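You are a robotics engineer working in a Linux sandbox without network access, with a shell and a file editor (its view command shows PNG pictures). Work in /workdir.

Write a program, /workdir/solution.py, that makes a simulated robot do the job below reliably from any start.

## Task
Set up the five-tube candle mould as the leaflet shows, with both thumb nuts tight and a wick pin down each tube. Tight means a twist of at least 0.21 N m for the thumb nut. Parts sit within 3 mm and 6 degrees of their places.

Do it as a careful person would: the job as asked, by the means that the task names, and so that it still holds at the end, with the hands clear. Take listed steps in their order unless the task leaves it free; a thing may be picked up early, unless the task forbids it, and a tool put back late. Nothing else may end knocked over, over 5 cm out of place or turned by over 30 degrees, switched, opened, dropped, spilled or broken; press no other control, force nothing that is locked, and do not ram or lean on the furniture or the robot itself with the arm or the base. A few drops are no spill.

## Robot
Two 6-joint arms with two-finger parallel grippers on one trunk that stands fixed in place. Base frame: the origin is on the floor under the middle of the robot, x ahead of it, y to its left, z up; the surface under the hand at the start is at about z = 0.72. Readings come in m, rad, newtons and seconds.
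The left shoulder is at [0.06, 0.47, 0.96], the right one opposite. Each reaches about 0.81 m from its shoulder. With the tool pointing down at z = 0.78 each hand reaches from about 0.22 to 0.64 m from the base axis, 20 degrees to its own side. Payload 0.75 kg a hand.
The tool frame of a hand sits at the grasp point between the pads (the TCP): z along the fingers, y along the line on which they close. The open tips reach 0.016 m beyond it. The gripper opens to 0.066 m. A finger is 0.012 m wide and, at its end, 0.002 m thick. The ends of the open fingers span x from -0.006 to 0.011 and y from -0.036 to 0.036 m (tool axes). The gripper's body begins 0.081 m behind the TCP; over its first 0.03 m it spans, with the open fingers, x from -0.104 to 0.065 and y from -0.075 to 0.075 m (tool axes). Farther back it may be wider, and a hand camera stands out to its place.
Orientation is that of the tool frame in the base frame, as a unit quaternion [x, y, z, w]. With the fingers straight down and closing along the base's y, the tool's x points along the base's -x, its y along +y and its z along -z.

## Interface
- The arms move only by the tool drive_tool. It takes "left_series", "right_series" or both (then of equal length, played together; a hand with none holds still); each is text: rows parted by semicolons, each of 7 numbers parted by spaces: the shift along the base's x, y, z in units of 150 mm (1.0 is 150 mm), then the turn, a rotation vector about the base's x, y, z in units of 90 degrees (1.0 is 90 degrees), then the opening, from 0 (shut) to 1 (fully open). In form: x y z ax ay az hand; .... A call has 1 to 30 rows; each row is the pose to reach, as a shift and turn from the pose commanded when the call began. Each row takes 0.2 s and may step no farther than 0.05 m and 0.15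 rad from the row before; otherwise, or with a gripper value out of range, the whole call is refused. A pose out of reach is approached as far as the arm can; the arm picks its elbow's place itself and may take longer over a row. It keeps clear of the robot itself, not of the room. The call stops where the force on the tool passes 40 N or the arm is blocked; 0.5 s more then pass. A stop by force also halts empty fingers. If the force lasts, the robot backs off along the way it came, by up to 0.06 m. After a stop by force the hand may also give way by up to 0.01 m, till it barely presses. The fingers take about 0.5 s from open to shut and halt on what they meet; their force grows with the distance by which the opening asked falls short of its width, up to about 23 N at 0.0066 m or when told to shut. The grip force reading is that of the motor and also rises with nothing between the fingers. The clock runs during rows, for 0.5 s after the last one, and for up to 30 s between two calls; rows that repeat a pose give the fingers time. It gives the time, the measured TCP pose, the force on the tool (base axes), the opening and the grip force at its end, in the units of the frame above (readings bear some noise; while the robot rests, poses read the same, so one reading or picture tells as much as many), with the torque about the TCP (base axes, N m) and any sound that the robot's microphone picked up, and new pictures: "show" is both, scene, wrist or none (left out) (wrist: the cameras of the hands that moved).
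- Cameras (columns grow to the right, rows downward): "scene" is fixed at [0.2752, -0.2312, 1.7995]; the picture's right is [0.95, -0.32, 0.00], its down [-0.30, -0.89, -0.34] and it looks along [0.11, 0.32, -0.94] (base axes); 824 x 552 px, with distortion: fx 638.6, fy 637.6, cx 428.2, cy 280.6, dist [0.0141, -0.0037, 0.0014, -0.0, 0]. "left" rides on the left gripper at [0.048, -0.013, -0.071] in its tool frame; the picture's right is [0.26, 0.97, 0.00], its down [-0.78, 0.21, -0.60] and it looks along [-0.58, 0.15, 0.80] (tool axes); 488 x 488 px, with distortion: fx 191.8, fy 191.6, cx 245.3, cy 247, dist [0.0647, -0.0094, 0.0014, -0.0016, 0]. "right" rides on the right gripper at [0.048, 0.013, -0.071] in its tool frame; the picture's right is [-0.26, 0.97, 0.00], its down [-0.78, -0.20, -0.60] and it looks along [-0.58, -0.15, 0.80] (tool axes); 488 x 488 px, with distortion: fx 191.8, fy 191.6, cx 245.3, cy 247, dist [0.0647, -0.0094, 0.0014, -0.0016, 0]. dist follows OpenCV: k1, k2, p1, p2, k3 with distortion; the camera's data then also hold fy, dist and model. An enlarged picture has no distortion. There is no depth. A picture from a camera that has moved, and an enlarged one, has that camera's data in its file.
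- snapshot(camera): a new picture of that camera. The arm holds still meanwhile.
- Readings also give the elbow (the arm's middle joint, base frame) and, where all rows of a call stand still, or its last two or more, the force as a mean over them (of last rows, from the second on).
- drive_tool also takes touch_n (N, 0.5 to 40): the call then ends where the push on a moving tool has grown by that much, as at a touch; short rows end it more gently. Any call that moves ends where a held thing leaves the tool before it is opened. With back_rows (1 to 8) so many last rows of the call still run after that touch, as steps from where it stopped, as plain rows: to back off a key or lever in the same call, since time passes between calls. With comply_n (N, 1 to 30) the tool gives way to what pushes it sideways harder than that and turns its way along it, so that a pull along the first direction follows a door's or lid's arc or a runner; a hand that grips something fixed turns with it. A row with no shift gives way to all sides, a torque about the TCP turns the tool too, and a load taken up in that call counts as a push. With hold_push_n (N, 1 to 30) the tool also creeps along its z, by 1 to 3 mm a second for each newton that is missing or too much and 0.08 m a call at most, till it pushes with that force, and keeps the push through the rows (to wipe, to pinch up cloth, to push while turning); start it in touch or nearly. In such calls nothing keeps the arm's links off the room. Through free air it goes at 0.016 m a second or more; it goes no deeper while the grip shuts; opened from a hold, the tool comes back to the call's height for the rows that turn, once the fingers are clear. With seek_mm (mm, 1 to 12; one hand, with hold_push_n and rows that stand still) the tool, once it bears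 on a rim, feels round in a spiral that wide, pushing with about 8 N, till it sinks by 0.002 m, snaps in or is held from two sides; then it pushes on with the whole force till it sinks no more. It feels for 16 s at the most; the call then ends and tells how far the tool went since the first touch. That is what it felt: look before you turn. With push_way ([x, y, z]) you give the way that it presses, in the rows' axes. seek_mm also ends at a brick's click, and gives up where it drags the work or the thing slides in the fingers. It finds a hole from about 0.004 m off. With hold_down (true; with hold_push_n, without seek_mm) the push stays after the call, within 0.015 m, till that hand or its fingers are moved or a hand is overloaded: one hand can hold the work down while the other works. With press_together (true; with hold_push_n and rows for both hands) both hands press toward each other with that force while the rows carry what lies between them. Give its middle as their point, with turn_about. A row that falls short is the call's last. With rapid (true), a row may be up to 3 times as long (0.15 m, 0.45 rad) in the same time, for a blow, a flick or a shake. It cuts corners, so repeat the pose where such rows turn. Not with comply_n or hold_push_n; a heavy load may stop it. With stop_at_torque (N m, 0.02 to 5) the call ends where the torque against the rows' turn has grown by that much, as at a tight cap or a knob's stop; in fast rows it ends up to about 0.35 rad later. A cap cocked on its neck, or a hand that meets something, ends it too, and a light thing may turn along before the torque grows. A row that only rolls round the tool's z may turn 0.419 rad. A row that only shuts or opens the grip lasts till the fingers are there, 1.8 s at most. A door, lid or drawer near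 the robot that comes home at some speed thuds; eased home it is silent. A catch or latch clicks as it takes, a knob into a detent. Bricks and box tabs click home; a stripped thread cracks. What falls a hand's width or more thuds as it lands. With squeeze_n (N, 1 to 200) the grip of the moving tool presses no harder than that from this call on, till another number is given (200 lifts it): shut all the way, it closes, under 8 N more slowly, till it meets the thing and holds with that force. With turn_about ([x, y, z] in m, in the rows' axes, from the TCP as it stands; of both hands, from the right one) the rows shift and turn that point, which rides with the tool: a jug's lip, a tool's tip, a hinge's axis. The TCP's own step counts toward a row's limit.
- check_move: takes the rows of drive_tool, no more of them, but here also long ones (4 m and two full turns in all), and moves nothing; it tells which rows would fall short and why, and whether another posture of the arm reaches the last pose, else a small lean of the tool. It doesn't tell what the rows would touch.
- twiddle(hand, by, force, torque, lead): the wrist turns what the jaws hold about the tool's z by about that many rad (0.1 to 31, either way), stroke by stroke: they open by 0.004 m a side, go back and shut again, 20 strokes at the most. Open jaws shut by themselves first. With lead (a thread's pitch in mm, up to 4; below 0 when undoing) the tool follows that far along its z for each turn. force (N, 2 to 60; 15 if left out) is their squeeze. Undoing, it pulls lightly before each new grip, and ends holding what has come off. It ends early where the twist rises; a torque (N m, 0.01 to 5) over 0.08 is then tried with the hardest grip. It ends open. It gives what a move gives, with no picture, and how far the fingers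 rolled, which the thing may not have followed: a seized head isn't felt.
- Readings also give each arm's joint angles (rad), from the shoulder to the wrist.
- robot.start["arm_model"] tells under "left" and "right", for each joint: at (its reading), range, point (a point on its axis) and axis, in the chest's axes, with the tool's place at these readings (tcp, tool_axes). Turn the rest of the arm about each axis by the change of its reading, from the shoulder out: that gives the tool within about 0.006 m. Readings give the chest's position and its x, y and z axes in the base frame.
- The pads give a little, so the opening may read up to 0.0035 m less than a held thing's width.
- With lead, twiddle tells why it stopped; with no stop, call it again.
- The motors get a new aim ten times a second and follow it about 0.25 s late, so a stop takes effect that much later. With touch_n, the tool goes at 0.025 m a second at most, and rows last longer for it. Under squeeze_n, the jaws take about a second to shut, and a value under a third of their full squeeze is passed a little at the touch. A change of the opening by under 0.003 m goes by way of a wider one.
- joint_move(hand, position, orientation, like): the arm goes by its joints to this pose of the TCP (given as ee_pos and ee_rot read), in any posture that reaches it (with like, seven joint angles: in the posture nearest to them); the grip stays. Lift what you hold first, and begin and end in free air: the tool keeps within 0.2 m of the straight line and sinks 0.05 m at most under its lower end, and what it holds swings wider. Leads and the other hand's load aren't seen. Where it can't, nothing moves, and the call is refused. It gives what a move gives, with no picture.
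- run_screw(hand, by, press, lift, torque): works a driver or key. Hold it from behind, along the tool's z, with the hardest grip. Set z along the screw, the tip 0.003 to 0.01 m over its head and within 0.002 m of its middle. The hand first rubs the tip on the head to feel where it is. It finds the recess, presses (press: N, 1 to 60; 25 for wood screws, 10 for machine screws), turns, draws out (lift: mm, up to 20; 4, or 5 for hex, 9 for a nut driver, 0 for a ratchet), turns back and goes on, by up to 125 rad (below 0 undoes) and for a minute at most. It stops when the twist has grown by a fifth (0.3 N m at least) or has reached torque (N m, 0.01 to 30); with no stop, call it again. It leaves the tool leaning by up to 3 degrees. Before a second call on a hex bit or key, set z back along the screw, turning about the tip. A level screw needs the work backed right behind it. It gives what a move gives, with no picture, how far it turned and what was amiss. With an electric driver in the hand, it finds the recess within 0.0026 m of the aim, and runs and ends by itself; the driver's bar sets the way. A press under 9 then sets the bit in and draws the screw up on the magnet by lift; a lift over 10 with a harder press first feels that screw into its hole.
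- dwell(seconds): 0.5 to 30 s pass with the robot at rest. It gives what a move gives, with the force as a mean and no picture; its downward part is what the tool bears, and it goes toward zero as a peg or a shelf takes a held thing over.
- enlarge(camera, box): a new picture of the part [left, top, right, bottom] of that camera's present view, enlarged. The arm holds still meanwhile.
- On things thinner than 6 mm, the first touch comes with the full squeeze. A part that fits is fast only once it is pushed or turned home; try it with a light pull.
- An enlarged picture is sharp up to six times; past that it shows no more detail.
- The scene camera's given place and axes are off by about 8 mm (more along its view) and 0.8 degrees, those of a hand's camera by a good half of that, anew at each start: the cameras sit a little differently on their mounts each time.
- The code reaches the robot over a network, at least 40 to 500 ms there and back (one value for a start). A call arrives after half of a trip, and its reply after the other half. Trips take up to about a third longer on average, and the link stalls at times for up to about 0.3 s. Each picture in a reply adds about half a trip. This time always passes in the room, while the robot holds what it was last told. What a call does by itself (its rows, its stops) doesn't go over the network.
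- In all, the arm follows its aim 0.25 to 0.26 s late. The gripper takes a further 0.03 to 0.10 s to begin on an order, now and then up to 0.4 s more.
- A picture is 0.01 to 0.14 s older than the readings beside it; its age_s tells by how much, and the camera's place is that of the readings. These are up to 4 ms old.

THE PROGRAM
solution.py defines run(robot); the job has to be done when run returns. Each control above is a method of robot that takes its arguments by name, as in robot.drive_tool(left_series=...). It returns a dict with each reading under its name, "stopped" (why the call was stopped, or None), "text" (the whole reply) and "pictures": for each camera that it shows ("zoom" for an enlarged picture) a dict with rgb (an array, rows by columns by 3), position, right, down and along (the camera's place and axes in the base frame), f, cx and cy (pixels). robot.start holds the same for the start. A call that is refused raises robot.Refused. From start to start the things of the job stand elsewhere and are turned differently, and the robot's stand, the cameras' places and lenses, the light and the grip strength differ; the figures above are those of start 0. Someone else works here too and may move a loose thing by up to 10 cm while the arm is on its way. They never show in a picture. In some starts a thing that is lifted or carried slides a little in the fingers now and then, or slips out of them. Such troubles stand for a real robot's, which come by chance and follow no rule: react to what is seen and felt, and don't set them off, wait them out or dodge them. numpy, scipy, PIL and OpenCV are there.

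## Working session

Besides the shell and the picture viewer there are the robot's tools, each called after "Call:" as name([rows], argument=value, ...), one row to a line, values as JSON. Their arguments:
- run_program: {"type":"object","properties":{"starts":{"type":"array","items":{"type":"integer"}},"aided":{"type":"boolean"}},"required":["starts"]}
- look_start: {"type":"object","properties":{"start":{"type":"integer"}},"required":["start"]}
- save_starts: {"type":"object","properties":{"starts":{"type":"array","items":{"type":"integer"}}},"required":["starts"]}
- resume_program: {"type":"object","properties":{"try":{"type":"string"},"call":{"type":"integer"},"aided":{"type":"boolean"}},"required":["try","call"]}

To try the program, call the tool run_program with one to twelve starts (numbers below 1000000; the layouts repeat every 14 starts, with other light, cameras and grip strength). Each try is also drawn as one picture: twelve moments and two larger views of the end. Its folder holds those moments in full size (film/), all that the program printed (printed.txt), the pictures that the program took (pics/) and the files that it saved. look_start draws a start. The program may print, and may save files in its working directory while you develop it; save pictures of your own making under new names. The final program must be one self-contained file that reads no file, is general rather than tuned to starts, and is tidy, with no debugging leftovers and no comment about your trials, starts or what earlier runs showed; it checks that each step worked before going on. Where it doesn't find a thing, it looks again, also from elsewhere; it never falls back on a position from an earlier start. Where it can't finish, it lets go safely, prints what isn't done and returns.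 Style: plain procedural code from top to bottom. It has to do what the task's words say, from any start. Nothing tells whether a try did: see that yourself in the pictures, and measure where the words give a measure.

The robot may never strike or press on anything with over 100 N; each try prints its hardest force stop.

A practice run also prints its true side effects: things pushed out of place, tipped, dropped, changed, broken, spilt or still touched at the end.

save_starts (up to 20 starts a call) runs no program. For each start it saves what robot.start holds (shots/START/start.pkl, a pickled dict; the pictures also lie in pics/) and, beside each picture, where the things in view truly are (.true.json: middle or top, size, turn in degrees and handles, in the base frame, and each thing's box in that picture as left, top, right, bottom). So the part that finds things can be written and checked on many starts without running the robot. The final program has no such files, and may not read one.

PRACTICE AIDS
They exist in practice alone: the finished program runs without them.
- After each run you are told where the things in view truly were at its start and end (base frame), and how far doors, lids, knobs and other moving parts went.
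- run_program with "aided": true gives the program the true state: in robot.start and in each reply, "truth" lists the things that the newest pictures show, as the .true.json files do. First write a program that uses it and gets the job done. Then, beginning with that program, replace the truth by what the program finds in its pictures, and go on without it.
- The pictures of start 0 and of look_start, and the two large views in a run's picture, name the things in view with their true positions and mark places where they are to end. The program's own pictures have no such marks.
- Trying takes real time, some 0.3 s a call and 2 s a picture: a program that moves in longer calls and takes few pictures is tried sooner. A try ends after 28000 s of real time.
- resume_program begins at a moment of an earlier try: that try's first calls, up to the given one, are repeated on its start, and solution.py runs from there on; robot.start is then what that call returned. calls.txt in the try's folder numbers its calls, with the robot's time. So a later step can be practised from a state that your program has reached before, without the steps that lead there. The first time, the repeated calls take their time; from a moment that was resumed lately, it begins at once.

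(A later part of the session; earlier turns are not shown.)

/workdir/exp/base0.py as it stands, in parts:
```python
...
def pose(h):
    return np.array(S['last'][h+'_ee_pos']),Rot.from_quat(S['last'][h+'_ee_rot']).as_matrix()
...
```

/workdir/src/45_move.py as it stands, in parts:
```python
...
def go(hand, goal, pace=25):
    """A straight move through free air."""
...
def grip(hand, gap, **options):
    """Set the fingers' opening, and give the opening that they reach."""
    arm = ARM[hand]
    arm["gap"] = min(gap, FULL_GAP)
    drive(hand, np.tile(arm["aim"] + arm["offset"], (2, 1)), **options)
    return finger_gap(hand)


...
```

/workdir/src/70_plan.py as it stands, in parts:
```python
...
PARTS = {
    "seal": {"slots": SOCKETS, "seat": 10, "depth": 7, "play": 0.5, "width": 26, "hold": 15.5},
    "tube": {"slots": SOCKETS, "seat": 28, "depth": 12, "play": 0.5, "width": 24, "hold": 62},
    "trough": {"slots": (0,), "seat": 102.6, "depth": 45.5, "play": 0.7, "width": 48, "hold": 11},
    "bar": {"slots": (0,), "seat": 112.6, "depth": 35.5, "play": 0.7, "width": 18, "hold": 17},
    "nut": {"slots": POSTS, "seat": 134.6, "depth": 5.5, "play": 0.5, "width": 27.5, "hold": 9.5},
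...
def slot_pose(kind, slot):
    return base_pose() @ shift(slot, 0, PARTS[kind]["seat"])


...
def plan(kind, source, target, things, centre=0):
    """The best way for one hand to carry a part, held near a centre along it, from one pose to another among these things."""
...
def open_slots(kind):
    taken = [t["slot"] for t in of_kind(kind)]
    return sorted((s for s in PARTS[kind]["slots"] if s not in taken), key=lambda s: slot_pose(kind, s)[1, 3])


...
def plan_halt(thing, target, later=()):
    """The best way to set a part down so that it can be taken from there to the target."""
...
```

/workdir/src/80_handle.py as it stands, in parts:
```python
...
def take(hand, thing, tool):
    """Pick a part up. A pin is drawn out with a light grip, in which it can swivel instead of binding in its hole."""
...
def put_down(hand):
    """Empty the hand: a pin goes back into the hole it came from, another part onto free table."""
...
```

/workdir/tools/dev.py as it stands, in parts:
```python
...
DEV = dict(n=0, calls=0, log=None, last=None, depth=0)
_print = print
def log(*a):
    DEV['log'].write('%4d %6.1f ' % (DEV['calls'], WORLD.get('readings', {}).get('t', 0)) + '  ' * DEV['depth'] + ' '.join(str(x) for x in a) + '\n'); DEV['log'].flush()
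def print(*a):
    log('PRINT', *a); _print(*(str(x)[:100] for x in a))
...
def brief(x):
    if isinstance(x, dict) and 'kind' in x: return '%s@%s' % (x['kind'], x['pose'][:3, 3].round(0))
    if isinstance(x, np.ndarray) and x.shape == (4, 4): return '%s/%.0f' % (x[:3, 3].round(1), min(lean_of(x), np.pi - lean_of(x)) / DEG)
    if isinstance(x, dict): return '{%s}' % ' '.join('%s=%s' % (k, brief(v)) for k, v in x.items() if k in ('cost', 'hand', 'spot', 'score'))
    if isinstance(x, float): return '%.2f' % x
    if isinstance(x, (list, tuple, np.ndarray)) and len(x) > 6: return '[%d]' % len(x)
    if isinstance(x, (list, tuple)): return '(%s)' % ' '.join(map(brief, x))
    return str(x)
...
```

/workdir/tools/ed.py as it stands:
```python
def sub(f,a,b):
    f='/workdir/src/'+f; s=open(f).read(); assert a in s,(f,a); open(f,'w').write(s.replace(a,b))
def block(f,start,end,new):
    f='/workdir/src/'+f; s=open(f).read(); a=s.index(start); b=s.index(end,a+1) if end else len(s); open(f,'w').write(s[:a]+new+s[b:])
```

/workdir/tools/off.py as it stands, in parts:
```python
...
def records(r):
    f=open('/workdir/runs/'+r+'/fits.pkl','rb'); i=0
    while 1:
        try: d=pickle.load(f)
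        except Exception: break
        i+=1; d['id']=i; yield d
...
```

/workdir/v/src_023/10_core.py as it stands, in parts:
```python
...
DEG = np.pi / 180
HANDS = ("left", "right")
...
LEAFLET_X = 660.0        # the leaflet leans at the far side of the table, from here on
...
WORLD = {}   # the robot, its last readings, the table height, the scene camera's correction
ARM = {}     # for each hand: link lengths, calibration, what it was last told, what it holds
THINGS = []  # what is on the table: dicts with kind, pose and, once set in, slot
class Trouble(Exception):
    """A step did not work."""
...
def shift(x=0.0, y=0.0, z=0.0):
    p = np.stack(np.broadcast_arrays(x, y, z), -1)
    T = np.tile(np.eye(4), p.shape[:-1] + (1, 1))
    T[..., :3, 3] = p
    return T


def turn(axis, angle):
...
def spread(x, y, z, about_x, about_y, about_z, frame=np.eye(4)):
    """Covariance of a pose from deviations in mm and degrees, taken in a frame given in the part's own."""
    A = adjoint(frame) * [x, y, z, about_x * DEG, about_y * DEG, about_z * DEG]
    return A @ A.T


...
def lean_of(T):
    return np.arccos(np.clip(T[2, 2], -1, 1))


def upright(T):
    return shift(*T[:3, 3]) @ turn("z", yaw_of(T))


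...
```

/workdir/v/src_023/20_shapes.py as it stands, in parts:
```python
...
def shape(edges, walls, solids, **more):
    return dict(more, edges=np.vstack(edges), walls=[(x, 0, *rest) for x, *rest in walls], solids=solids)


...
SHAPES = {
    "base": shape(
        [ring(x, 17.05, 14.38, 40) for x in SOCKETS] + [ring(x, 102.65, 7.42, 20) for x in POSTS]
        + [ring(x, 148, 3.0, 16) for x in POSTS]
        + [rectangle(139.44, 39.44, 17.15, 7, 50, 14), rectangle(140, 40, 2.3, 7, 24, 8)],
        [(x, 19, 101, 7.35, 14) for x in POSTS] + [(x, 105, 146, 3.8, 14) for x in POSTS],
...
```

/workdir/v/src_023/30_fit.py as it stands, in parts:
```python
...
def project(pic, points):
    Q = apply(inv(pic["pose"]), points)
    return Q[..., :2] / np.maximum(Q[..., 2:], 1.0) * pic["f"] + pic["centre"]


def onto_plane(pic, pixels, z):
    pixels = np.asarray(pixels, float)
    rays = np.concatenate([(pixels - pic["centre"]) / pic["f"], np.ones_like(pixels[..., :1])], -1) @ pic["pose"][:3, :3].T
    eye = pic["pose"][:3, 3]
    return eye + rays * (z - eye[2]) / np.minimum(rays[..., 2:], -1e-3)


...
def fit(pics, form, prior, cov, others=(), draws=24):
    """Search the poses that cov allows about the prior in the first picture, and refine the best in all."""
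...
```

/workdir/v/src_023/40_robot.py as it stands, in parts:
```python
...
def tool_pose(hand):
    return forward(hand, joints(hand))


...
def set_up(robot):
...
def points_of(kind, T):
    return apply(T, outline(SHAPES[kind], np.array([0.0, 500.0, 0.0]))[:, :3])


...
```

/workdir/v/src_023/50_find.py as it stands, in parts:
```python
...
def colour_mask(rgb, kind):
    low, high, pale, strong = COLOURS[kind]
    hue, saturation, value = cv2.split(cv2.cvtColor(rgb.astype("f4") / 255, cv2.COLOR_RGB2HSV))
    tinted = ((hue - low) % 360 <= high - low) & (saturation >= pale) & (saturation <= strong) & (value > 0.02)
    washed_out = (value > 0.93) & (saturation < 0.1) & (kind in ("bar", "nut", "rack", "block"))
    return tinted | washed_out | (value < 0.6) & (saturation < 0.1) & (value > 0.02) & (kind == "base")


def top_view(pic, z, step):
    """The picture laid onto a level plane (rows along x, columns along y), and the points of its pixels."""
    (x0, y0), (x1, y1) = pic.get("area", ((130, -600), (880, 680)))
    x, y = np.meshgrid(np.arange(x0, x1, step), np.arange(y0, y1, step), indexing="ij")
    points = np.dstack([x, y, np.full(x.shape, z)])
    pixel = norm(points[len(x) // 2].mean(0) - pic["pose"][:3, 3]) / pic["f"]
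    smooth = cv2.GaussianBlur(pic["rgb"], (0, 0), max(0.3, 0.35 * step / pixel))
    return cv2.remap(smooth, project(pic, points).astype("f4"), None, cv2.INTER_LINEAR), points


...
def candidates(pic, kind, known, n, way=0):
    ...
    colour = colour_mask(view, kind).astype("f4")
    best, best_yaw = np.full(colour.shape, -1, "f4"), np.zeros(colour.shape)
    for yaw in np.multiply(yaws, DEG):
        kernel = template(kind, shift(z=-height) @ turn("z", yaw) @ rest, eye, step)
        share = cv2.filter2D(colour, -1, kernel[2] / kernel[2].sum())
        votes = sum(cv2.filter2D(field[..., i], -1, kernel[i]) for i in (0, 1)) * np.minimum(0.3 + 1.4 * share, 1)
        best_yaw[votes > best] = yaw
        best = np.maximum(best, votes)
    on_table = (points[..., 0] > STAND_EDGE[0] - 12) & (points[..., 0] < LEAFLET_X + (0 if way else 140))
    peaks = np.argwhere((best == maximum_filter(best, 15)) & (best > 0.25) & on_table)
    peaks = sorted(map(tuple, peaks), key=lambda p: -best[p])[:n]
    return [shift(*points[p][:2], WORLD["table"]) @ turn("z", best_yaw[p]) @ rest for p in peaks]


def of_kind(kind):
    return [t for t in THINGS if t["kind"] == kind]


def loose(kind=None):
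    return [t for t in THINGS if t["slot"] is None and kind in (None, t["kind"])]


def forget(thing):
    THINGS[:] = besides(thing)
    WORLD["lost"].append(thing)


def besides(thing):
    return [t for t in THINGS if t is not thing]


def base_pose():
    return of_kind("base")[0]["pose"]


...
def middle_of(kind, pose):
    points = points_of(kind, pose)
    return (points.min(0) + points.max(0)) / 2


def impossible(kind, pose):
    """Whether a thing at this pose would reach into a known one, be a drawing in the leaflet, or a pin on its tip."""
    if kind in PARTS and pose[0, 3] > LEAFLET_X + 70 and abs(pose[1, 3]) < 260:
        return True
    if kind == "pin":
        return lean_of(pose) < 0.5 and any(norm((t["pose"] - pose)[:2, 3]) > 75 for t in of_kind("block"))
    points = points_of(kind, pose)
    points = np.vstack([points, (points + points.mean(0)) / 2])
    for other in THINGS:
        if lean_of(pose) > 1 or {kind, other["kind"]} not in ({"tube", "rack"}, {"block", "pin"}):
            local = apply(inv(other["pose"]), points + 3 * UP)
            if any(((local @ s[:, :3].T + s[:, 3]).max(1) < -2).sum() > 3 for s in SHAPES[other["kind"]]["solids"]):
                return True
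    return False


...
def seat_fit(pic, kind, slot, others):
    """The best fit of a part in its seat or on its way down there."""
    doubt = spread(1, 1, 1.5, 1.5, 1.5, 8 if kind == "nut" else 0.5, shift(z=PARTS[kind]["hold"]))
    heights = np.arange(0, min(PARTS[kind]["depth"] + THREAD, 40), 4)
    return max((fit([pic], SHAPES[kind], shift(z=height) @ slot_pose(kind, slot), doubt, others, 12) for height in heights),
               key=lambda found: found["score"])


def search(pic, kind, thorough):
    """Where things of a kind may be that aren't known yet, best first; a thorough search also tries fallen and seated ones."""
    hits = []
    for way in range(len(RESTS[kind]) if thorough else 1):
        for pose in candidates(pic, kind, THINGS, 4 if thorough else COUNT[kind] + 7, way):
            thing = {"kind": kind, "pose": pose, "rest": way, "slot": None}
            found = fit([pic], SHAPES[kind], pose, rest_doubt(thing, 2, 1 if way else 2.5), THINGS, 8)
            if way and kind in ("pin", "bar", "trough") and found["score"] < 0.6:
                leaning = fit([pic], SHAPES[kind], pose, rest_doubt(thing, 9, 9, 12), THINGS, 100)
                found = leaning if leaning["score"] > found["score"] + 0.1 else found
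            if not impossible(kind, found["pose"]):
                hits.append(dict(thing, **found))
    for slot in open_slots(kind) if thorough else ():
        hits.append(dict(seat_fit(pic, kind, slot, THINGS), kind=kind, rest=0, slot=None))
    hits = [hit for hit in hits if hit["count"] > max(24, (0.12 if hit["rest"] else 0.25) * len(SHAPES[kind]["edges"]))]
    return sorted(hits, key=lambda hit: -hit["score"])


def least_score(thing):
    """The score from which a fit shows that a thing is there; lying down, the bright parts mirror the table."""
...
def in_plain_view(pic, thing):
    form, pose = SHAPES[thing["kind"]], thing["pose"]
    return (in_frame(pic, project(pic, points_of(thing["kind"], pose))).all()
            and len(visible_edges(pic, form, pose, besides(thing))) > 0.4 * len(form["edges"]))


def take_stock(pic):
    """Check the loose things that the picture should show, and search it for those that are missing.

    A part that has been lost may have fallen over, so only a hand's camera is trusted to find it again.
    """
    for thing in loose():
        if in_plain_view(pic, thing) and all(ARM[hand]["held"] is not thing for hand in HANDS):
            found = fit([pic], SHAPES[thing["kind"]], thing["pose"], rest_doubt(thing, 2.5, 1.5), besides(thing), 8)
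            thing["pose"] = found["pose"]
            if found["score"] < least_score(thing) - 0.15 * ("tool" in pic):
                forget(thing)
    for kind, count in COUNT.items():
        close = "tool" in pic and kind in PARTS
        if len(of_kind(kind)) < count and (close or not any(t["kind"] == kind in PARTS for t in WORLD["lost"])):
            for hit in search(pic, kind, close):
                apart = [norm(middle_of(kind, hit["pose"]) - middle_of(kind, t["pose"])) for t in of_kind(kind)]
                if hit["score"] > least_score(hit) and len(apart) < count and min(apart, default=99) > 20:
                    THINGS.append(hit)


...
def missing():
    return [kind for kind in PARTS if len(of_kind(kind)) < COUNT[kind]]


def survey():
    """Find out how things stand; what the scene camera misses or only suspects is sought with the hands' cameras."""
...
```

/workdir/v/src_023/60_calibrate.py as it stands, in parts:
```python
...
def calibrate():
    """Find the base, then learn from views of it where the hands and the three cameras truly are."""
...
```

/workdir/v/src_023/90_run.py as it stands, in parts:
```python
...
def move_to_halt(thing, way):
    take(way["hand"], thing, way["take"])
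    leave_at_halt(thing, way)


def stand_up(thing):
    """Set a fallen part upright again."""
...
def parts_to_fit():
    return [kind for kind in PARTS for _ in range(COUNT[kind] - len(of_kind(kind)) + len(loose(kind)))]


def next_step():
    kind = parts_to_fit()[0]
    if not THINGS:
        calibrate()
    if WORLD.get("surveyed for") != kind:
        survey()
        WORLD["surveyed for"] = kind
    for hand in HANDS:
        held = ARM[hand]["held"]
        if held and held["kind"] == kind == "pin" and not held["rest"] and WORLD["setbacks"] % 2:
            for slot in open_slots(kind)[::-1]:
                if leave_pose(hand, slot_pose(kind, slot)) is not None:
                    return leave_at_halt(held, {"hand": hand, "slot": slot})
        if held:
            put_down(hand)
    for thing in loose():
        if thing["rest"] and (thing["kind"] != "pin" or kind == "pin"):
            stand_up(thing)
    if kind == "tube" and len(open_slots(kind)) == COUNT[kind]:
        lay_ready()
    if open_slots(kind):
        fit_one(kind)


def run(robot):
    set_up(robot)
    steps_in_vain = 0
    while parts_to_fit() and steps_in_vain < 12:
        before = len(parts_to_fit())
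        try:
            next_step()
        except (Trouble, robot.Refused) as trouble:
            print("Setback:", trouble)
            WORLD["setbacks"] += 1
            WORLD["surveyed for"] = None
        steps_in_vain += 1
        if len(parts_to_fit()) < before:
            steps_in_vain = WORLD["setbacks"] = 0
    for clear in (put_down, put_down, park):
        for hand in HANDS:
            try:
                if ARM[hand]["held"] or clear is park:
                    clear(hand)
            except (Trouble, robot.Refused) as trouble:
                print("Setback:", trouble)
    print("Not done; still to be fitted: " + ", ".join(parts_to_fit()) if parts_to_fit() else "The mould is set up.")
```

```bash
cd /workdir && cat > /tmp/a.py <<'E'
exec(open('/workdir/tools/ed.py').read())
sub('50_find.py','''(points[..., 0] < LEAFLET_X + (0 if way else 140))''','''(points[..., 0] < LEAFLET_X + (70 * (kind != "tube") if way else 140))''')
sub('50_find.py','''    """Whether a thing at this pose would reach into a known one, be a drawing in the leaflet, or a pin on its tip."""
    if kind in PARTS and pose[0, 3] > LEAFLET_X + 70 and abs(pose[1, 3]) < 260:
        return True
    if kind == "pin":
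        return lean_of(pose) < 0.5 and any(norm((t["pose"] - pose)[:2, 3]) > 75 for t in of_kind("block"))
    points = points_of(kind, pose)
''','''    """Whether a thing at this pose would reach into the table or a known thing, be a drawing, or a pin on its tip."""
    points, (x, y, _) = points_of(kind, pose), middle_of(kind, pose)
    if kind in PARTS and x > LEAFLET_X + 70 and abs(y) < 260 or points[:, 2].min() < WORLD["table"] - 25:
        return True
    if kind == "pin":
        return lean_of(pose) < 0.5 and any(norm((t["pose"] - pose)[:2, 3]) > 75 for t in of_kind("block"))
''')
sub('50_find.py','''def search(pic, kind, thorough):''','''def askew_fit(pic, kind, place):
    """The best fit of a small round part that is seen at a place, whichever way it points and on whatever it lies."""
    centre, ray = shift(*middle_of(kind, np.eye(4))), pic["pose"][:3, 3] - place
    poses = [shift(*place + ray * lift / ray[2]) @ turn("z", yaw * DEG) @ turn("y", pitch * DEG) @ inv(centre)
             for lift in (2, 18) for pitch in (20, 55, 90, 135) for yaw in range(0, 360, 40)]
    for size, keep in ((1, 6), (0.5, 2), (0.3, 1)):
        fits = [fit([pic], SHAPES[kind], T, spread(6, 6, 6, 14, 14, 3, centre) * size ** 2, THINGS, 12) for T in poses]
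        fits = sorted(fits, key=lambda found: -found["score"] * min(found["count"], 70))[:keep]
        poses = [found["pose"] for found in fits]
    lean = lean_of(poses[0])
    return dict(fits[0], kind=kind, slot=None, rest=int(lean > 55 * DEG) + int(lean > 135 * DEG), score=fits[0]["score"] - 0.05)


def search(pic, kind, thorough):''')
sub('50_find.py','''    for slot in open_slots(kind) if thorough else ():
        hits.append(dict(seat_fit(pic, kind, slot, THINGS), kind=kind, rest=0, slot=None))
''','''    for slot in open_slots(kind) if thorough else ():
        hits.append(dict(seat_fit(pic, kind, slot, THINGS), kind=kind, rest=0, slot=None))
    if "tool" in pic and kind in ("seal", "nut") and all(hit["score"] < 0.58 for hit in hits):
        for hit in sorted(hits, key=lambda hit: -hit["score"] * colour_share(pic, hit))[:1]:
            found = askew_fit(pic, kind, middle_of(kind, hit["pose"]))
            hits += [found] if colour_share(pic, found) > 0.6 else []
''')
sub('50_find.py','''def top_view(''','''def colour_share(pic, thing):
    """How much of a thing's area in the picture has its colour."""
    area = np.zeros(pic["rgb"].shape[:2], "u1")
    cv2.fillConvexPoly(area, cv2.convexHull(project(pic, points_of(thing["kind"], thing["pose"])).astype("i4")), 1)
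    return (area & colour_mask(pic["rgb"], thing["kind"])).sum() / (area.sum() + 1)


def top_view(''')
sub('50_find.py','''    """Check the loose things that the picture should show, and search it for those that are missing.
''','''    """Check the loose things and bare seals that the picture should show, and search it for what is missing.
''')
sub('50_find.py','''    for thing in loose():
        if in_plain_view(pic, thing) and all(''','''    for seal in of_kind("seal"):
        if seal["slot"] in open_slots("tube") and "tool" not in pic and in_plain_view(pic, seal):
            if seat_fit(pic, "seal", seal["slot"], besides(seal))["score"] < 0.45:
                forget(seal)
    for thing in loose():
        if in_plain_view(pic, thing) and all(''')
sub('90_run.py','''        if held:
            put_down(hand)
''','''        if held:
            put_down(hand)
    if parts_to_fit()[0] != kind:
        return
''')
sub('90_run.py','''    steps_in_vain = 0
    while parts_to_fit() and steps_in_vain < 12:
        before = len(parts_to_fit())
''','''    steps_in_vain, fewest = 0, len(parts_to_fit())
    while parts_to_fit() and steps_in_vain < 12:
''')
sub('90_run.py','''        if len(parts_to_fit()) < before:
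            steps_in_vain = WORLD["setbacks"] = 0
''','''        if len(parts_to_fit()) < fewest:
            steps_in_vain, WORLD["setbacks"], fewest = 0, 0, len(parts_to_fit())
''')
E
python3 /tmp/a.py; cat > /tmp/b.py <<'E'
exec(open('/workdir/tools/off.py').read())
ims=[]
st=pickle.load(open('/workdir/runs/023_start73/state0258.pkl','rb')); THINGS[:]=st['THINGS']; WORLD.update(st['WORLD']); ARM.update(st['ARM'])
seen=set()
for d in records('023_start73'):
    pic=d['pic']; key=pic['pose'].tobytes()
    if d['id']<88 or key in seen: continue
    seen.add(key); t=time.time(); c=onto_plane(pic,np.array([[244.,244]]),730)[0]; r=250*norm(c-pic['pose'][:3,3])/pic['f']*1.2
    h=search(dict(pic,area=(c[:2]-r,c[:2]+r)),'seal',True)
    print(d['id'],'%.1fs'%(time.time()-t),[(round(x['score'],2),x['count'],x['rest'],middle_of('seal',x['pose']).round(),round(lean_of(x['pose'])/DEG)) for x in h[:2]])
    if len(seen)>7: break
st=pickle.load(open('/workdir/runs/023_start65/state0339.pkl','rb')); THINGS[:]=st['THINGS']; WORLD.update(st['WORLD'])
for o in ('0232','0328'):
    pic,_,_=pickle.load(open('/workdir/runs/023_start65/o%s.pkl'%o,'rb'))
    print([(s['slot'],in_plain_view(pic,s),round(seat_fit(pic,'seal',s['slot'],besides(s))['score'],2)) for s in of_kind('seal')])
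E
python3 /tmp/b.py | sed 's/np.float64//g; s/array//g'
```

```text
88 9.8s [((0.61), 133, 0, ([249.,  41., 737.]), 44), ((0.27), 49, 2, ([255.,  46., 734.]), 180)]
94 10.2s [((0.21), 144, 0, ([ 433., -125.,  753.]), 1)]
100 10.2s [((0.6), 133, 0, ([249.,  41., 736.]), 44), ((0.25), 54, 2, ([255.,  46., 734.]), 179)]
104 10.2s [((0.6), 133, 0, ([249.,  41., 736.]), 44), ((0.25), 54, 2, ([255.,  46., 734.]), 179)]
109 6.5s [((0.42), 114, 0, ([ 433., -123.,  745.]), 0)]
121 5.7s [((0.62), 103, 0, ([249.,  39., 732.]), 45), ((0.39), 44, 1, ([247.,  39., 733.]), 90)]
126 5.9s [((0.2), 134, 0, ([ 433., -124.,  753.]), 1)]
134 2.1s []
[(80, True, (0.73)), (40, True, (0.73)), (-40, True, (0.75)), (-80, True, (0.75)), (0, True, (0.74))]
[(80, True, (0.24)), (40, True, (0.73)), (-40, True, (0.74)), (-80, True, (0.75)), (0, True, (0.74))]
```

```bash
cd /workdir && cat > /tmp/a.py <<'E'
exec(open('/workdir/tools/ed.py').read())
sub('50_find.py','''    if "tool" in pic and kind in ("seal", "nut") and all(hit["score"] < 0.58 for hit in hits):
        for hit in sorted(hits, key=lambda hit: -hit["score"] * colour_share(pic, hit))[:1]:
            found = askew_fit(pic, kind, middle_of(kind, hit["pose"]))
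            hits += [found] if colour_share(pic, found) > 0.6 else []
''','''    if "tool" in pic and kind in ("seal", "nut") and all(hit["score"] < 0.58 for hit in hits):
        hits = [hit for hit in hits if colour_share(pic, hit) > 0.25]
        for hit in sorted(hits, key=lambda hit: -hit["score"] * colour_share(pic, hit))[:1]:
            found = askew_fit(pic, kind, middle_of(kind, hit["pose"]))
            if colour_share(pic, found) > 0.5:
                hits.append(found)
''')
E
python3 /tmp/a.py; cat > exp/e9.py <<'E'
_call2 = call
def call(control, **k):
    r = _call2(control, **k)
    for u in r.get('truth') or ():
        key = (u['name'], tuple(np.round(u.get('centre') or [0], 2)))
        if DEV.get('watch') and control != 'drive_tool' and key not in DEV.setdefault('seen', set()) and (u.get('tilt') or 0) > 8:
            DEV['seen'].add(key); log('TRUE', u['name'], u.get('centre'), u.get('yaw'), u.get('tilt'))
    return r
def main(robot):
    set_up(robot); calibrate(); survey()
    rng = np.random.default_rng(int(abs(base_pose()[0, 3]) * 1000)); res = []
    f_halts, f_leave, f_take = halts_for, leave_at_halt, take
    globals()['halts_for'] = lambda t, h: [(upright(DEV['home']), None)] if t['kind'] == 'pin' else f_halts(t, h)
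    globals()['leave_at_halt'] = lambda t, w: put_down(w['hand']) if t['kind'] == 'pin' else f_leave(t, w)
    def tk(*a): DEV['watch'] = False; f_take(*a)
    globals()['take'] = tk
    t0 = time.time()
    for kind in rng.permutation(['seal', 'seal', 'tube', 'tube', 'nut', 'pin', 'pin', 'bar', 'trough']):
        kind = str(kind)
        if time.time() - t0 > 3000: break
        try:
            cand = [t for t in loose(kind) if not t.get('skip') and lean_of(t['pose']) < .1]
            ways = [(t, plan(kind, t['pose'], t['pose'], besides(t))) for t in (cand[i] for i in rng.permutation(len(cand))[:3])]
            ways = [w for w in ways if w[1]['cost'] < np.inf]
            if not ways: continue
            th, way = ways[0]; hand = way['hand']; DEV['home'] = th['pose']
            take(hand, th, way['take']); h = rng.uniform(0, 15 if kind == 'pin' else 110)
            go(hand, shift(z=h) @ tool_pose(hand)); ARM[hand]['held'] = None; forget(th)
            grip(hand, PARTS[kind]['width'] + 3); grip(hand, 0); log('DROP', brief(th), round(h))
        except (Trouble, robot.Refused) as e: log('DROP trouble', kind, e)
        ok = False; WORLD['setbacks'] = 1; c0 = DEV['calls']
        for n in range(3):
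            try:
                DEV['watch'] = True; survey()
                if any(ARM[h]['held'] for h in HANDS):
                    for h in HANDS:
                        if ARM[h]['held']: put_down(h)
                    survey()
                for t in loose():
                    if t.get('skip'): continue
                    if t['rest']: stand_up(t)
                    elif t['kind'] in PARTS and lean_of(t['pose']) > .15:
                        w = plan_halt(t, slot_pose(t['kind'], open_slots(t['kind'])[0]))
                        if w['cost'] == np.inf: raise Trouble('no way for leaning')
                        move_to_halt(t, w)
                if not missing(): ok = True; break
                if n: break
            except (Trouble, robot.Refused) as e: log('PRINT Setback', e); WORLD['setbacks'] += 1
        log('RESULT', kind, ok, n, DEV['calls'] - c0); res.append('%s:%s' % (kind, n if ok else 'FAIL'))
        if not ok:
            for h in HANDS:
                if ARM[h]['held']: t = ARM[h]['held']; ARM[h]['held'] = None; forget(t); grip(h, 60)
            for t in loose():
                if t['rest'] or lean_of(t['pose']) > .15: t['skip'] = True
            while missing(): THINGS.append(dict(kind=missing()[0], pose=shift(3000, 3000, 720), rest=0, slot=None, skip=True))
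        WORLD['setbacks'] = 0
    _print(*res)
E
./build.sh dev exp/e9.py
```

```text
2235 solution.py
```

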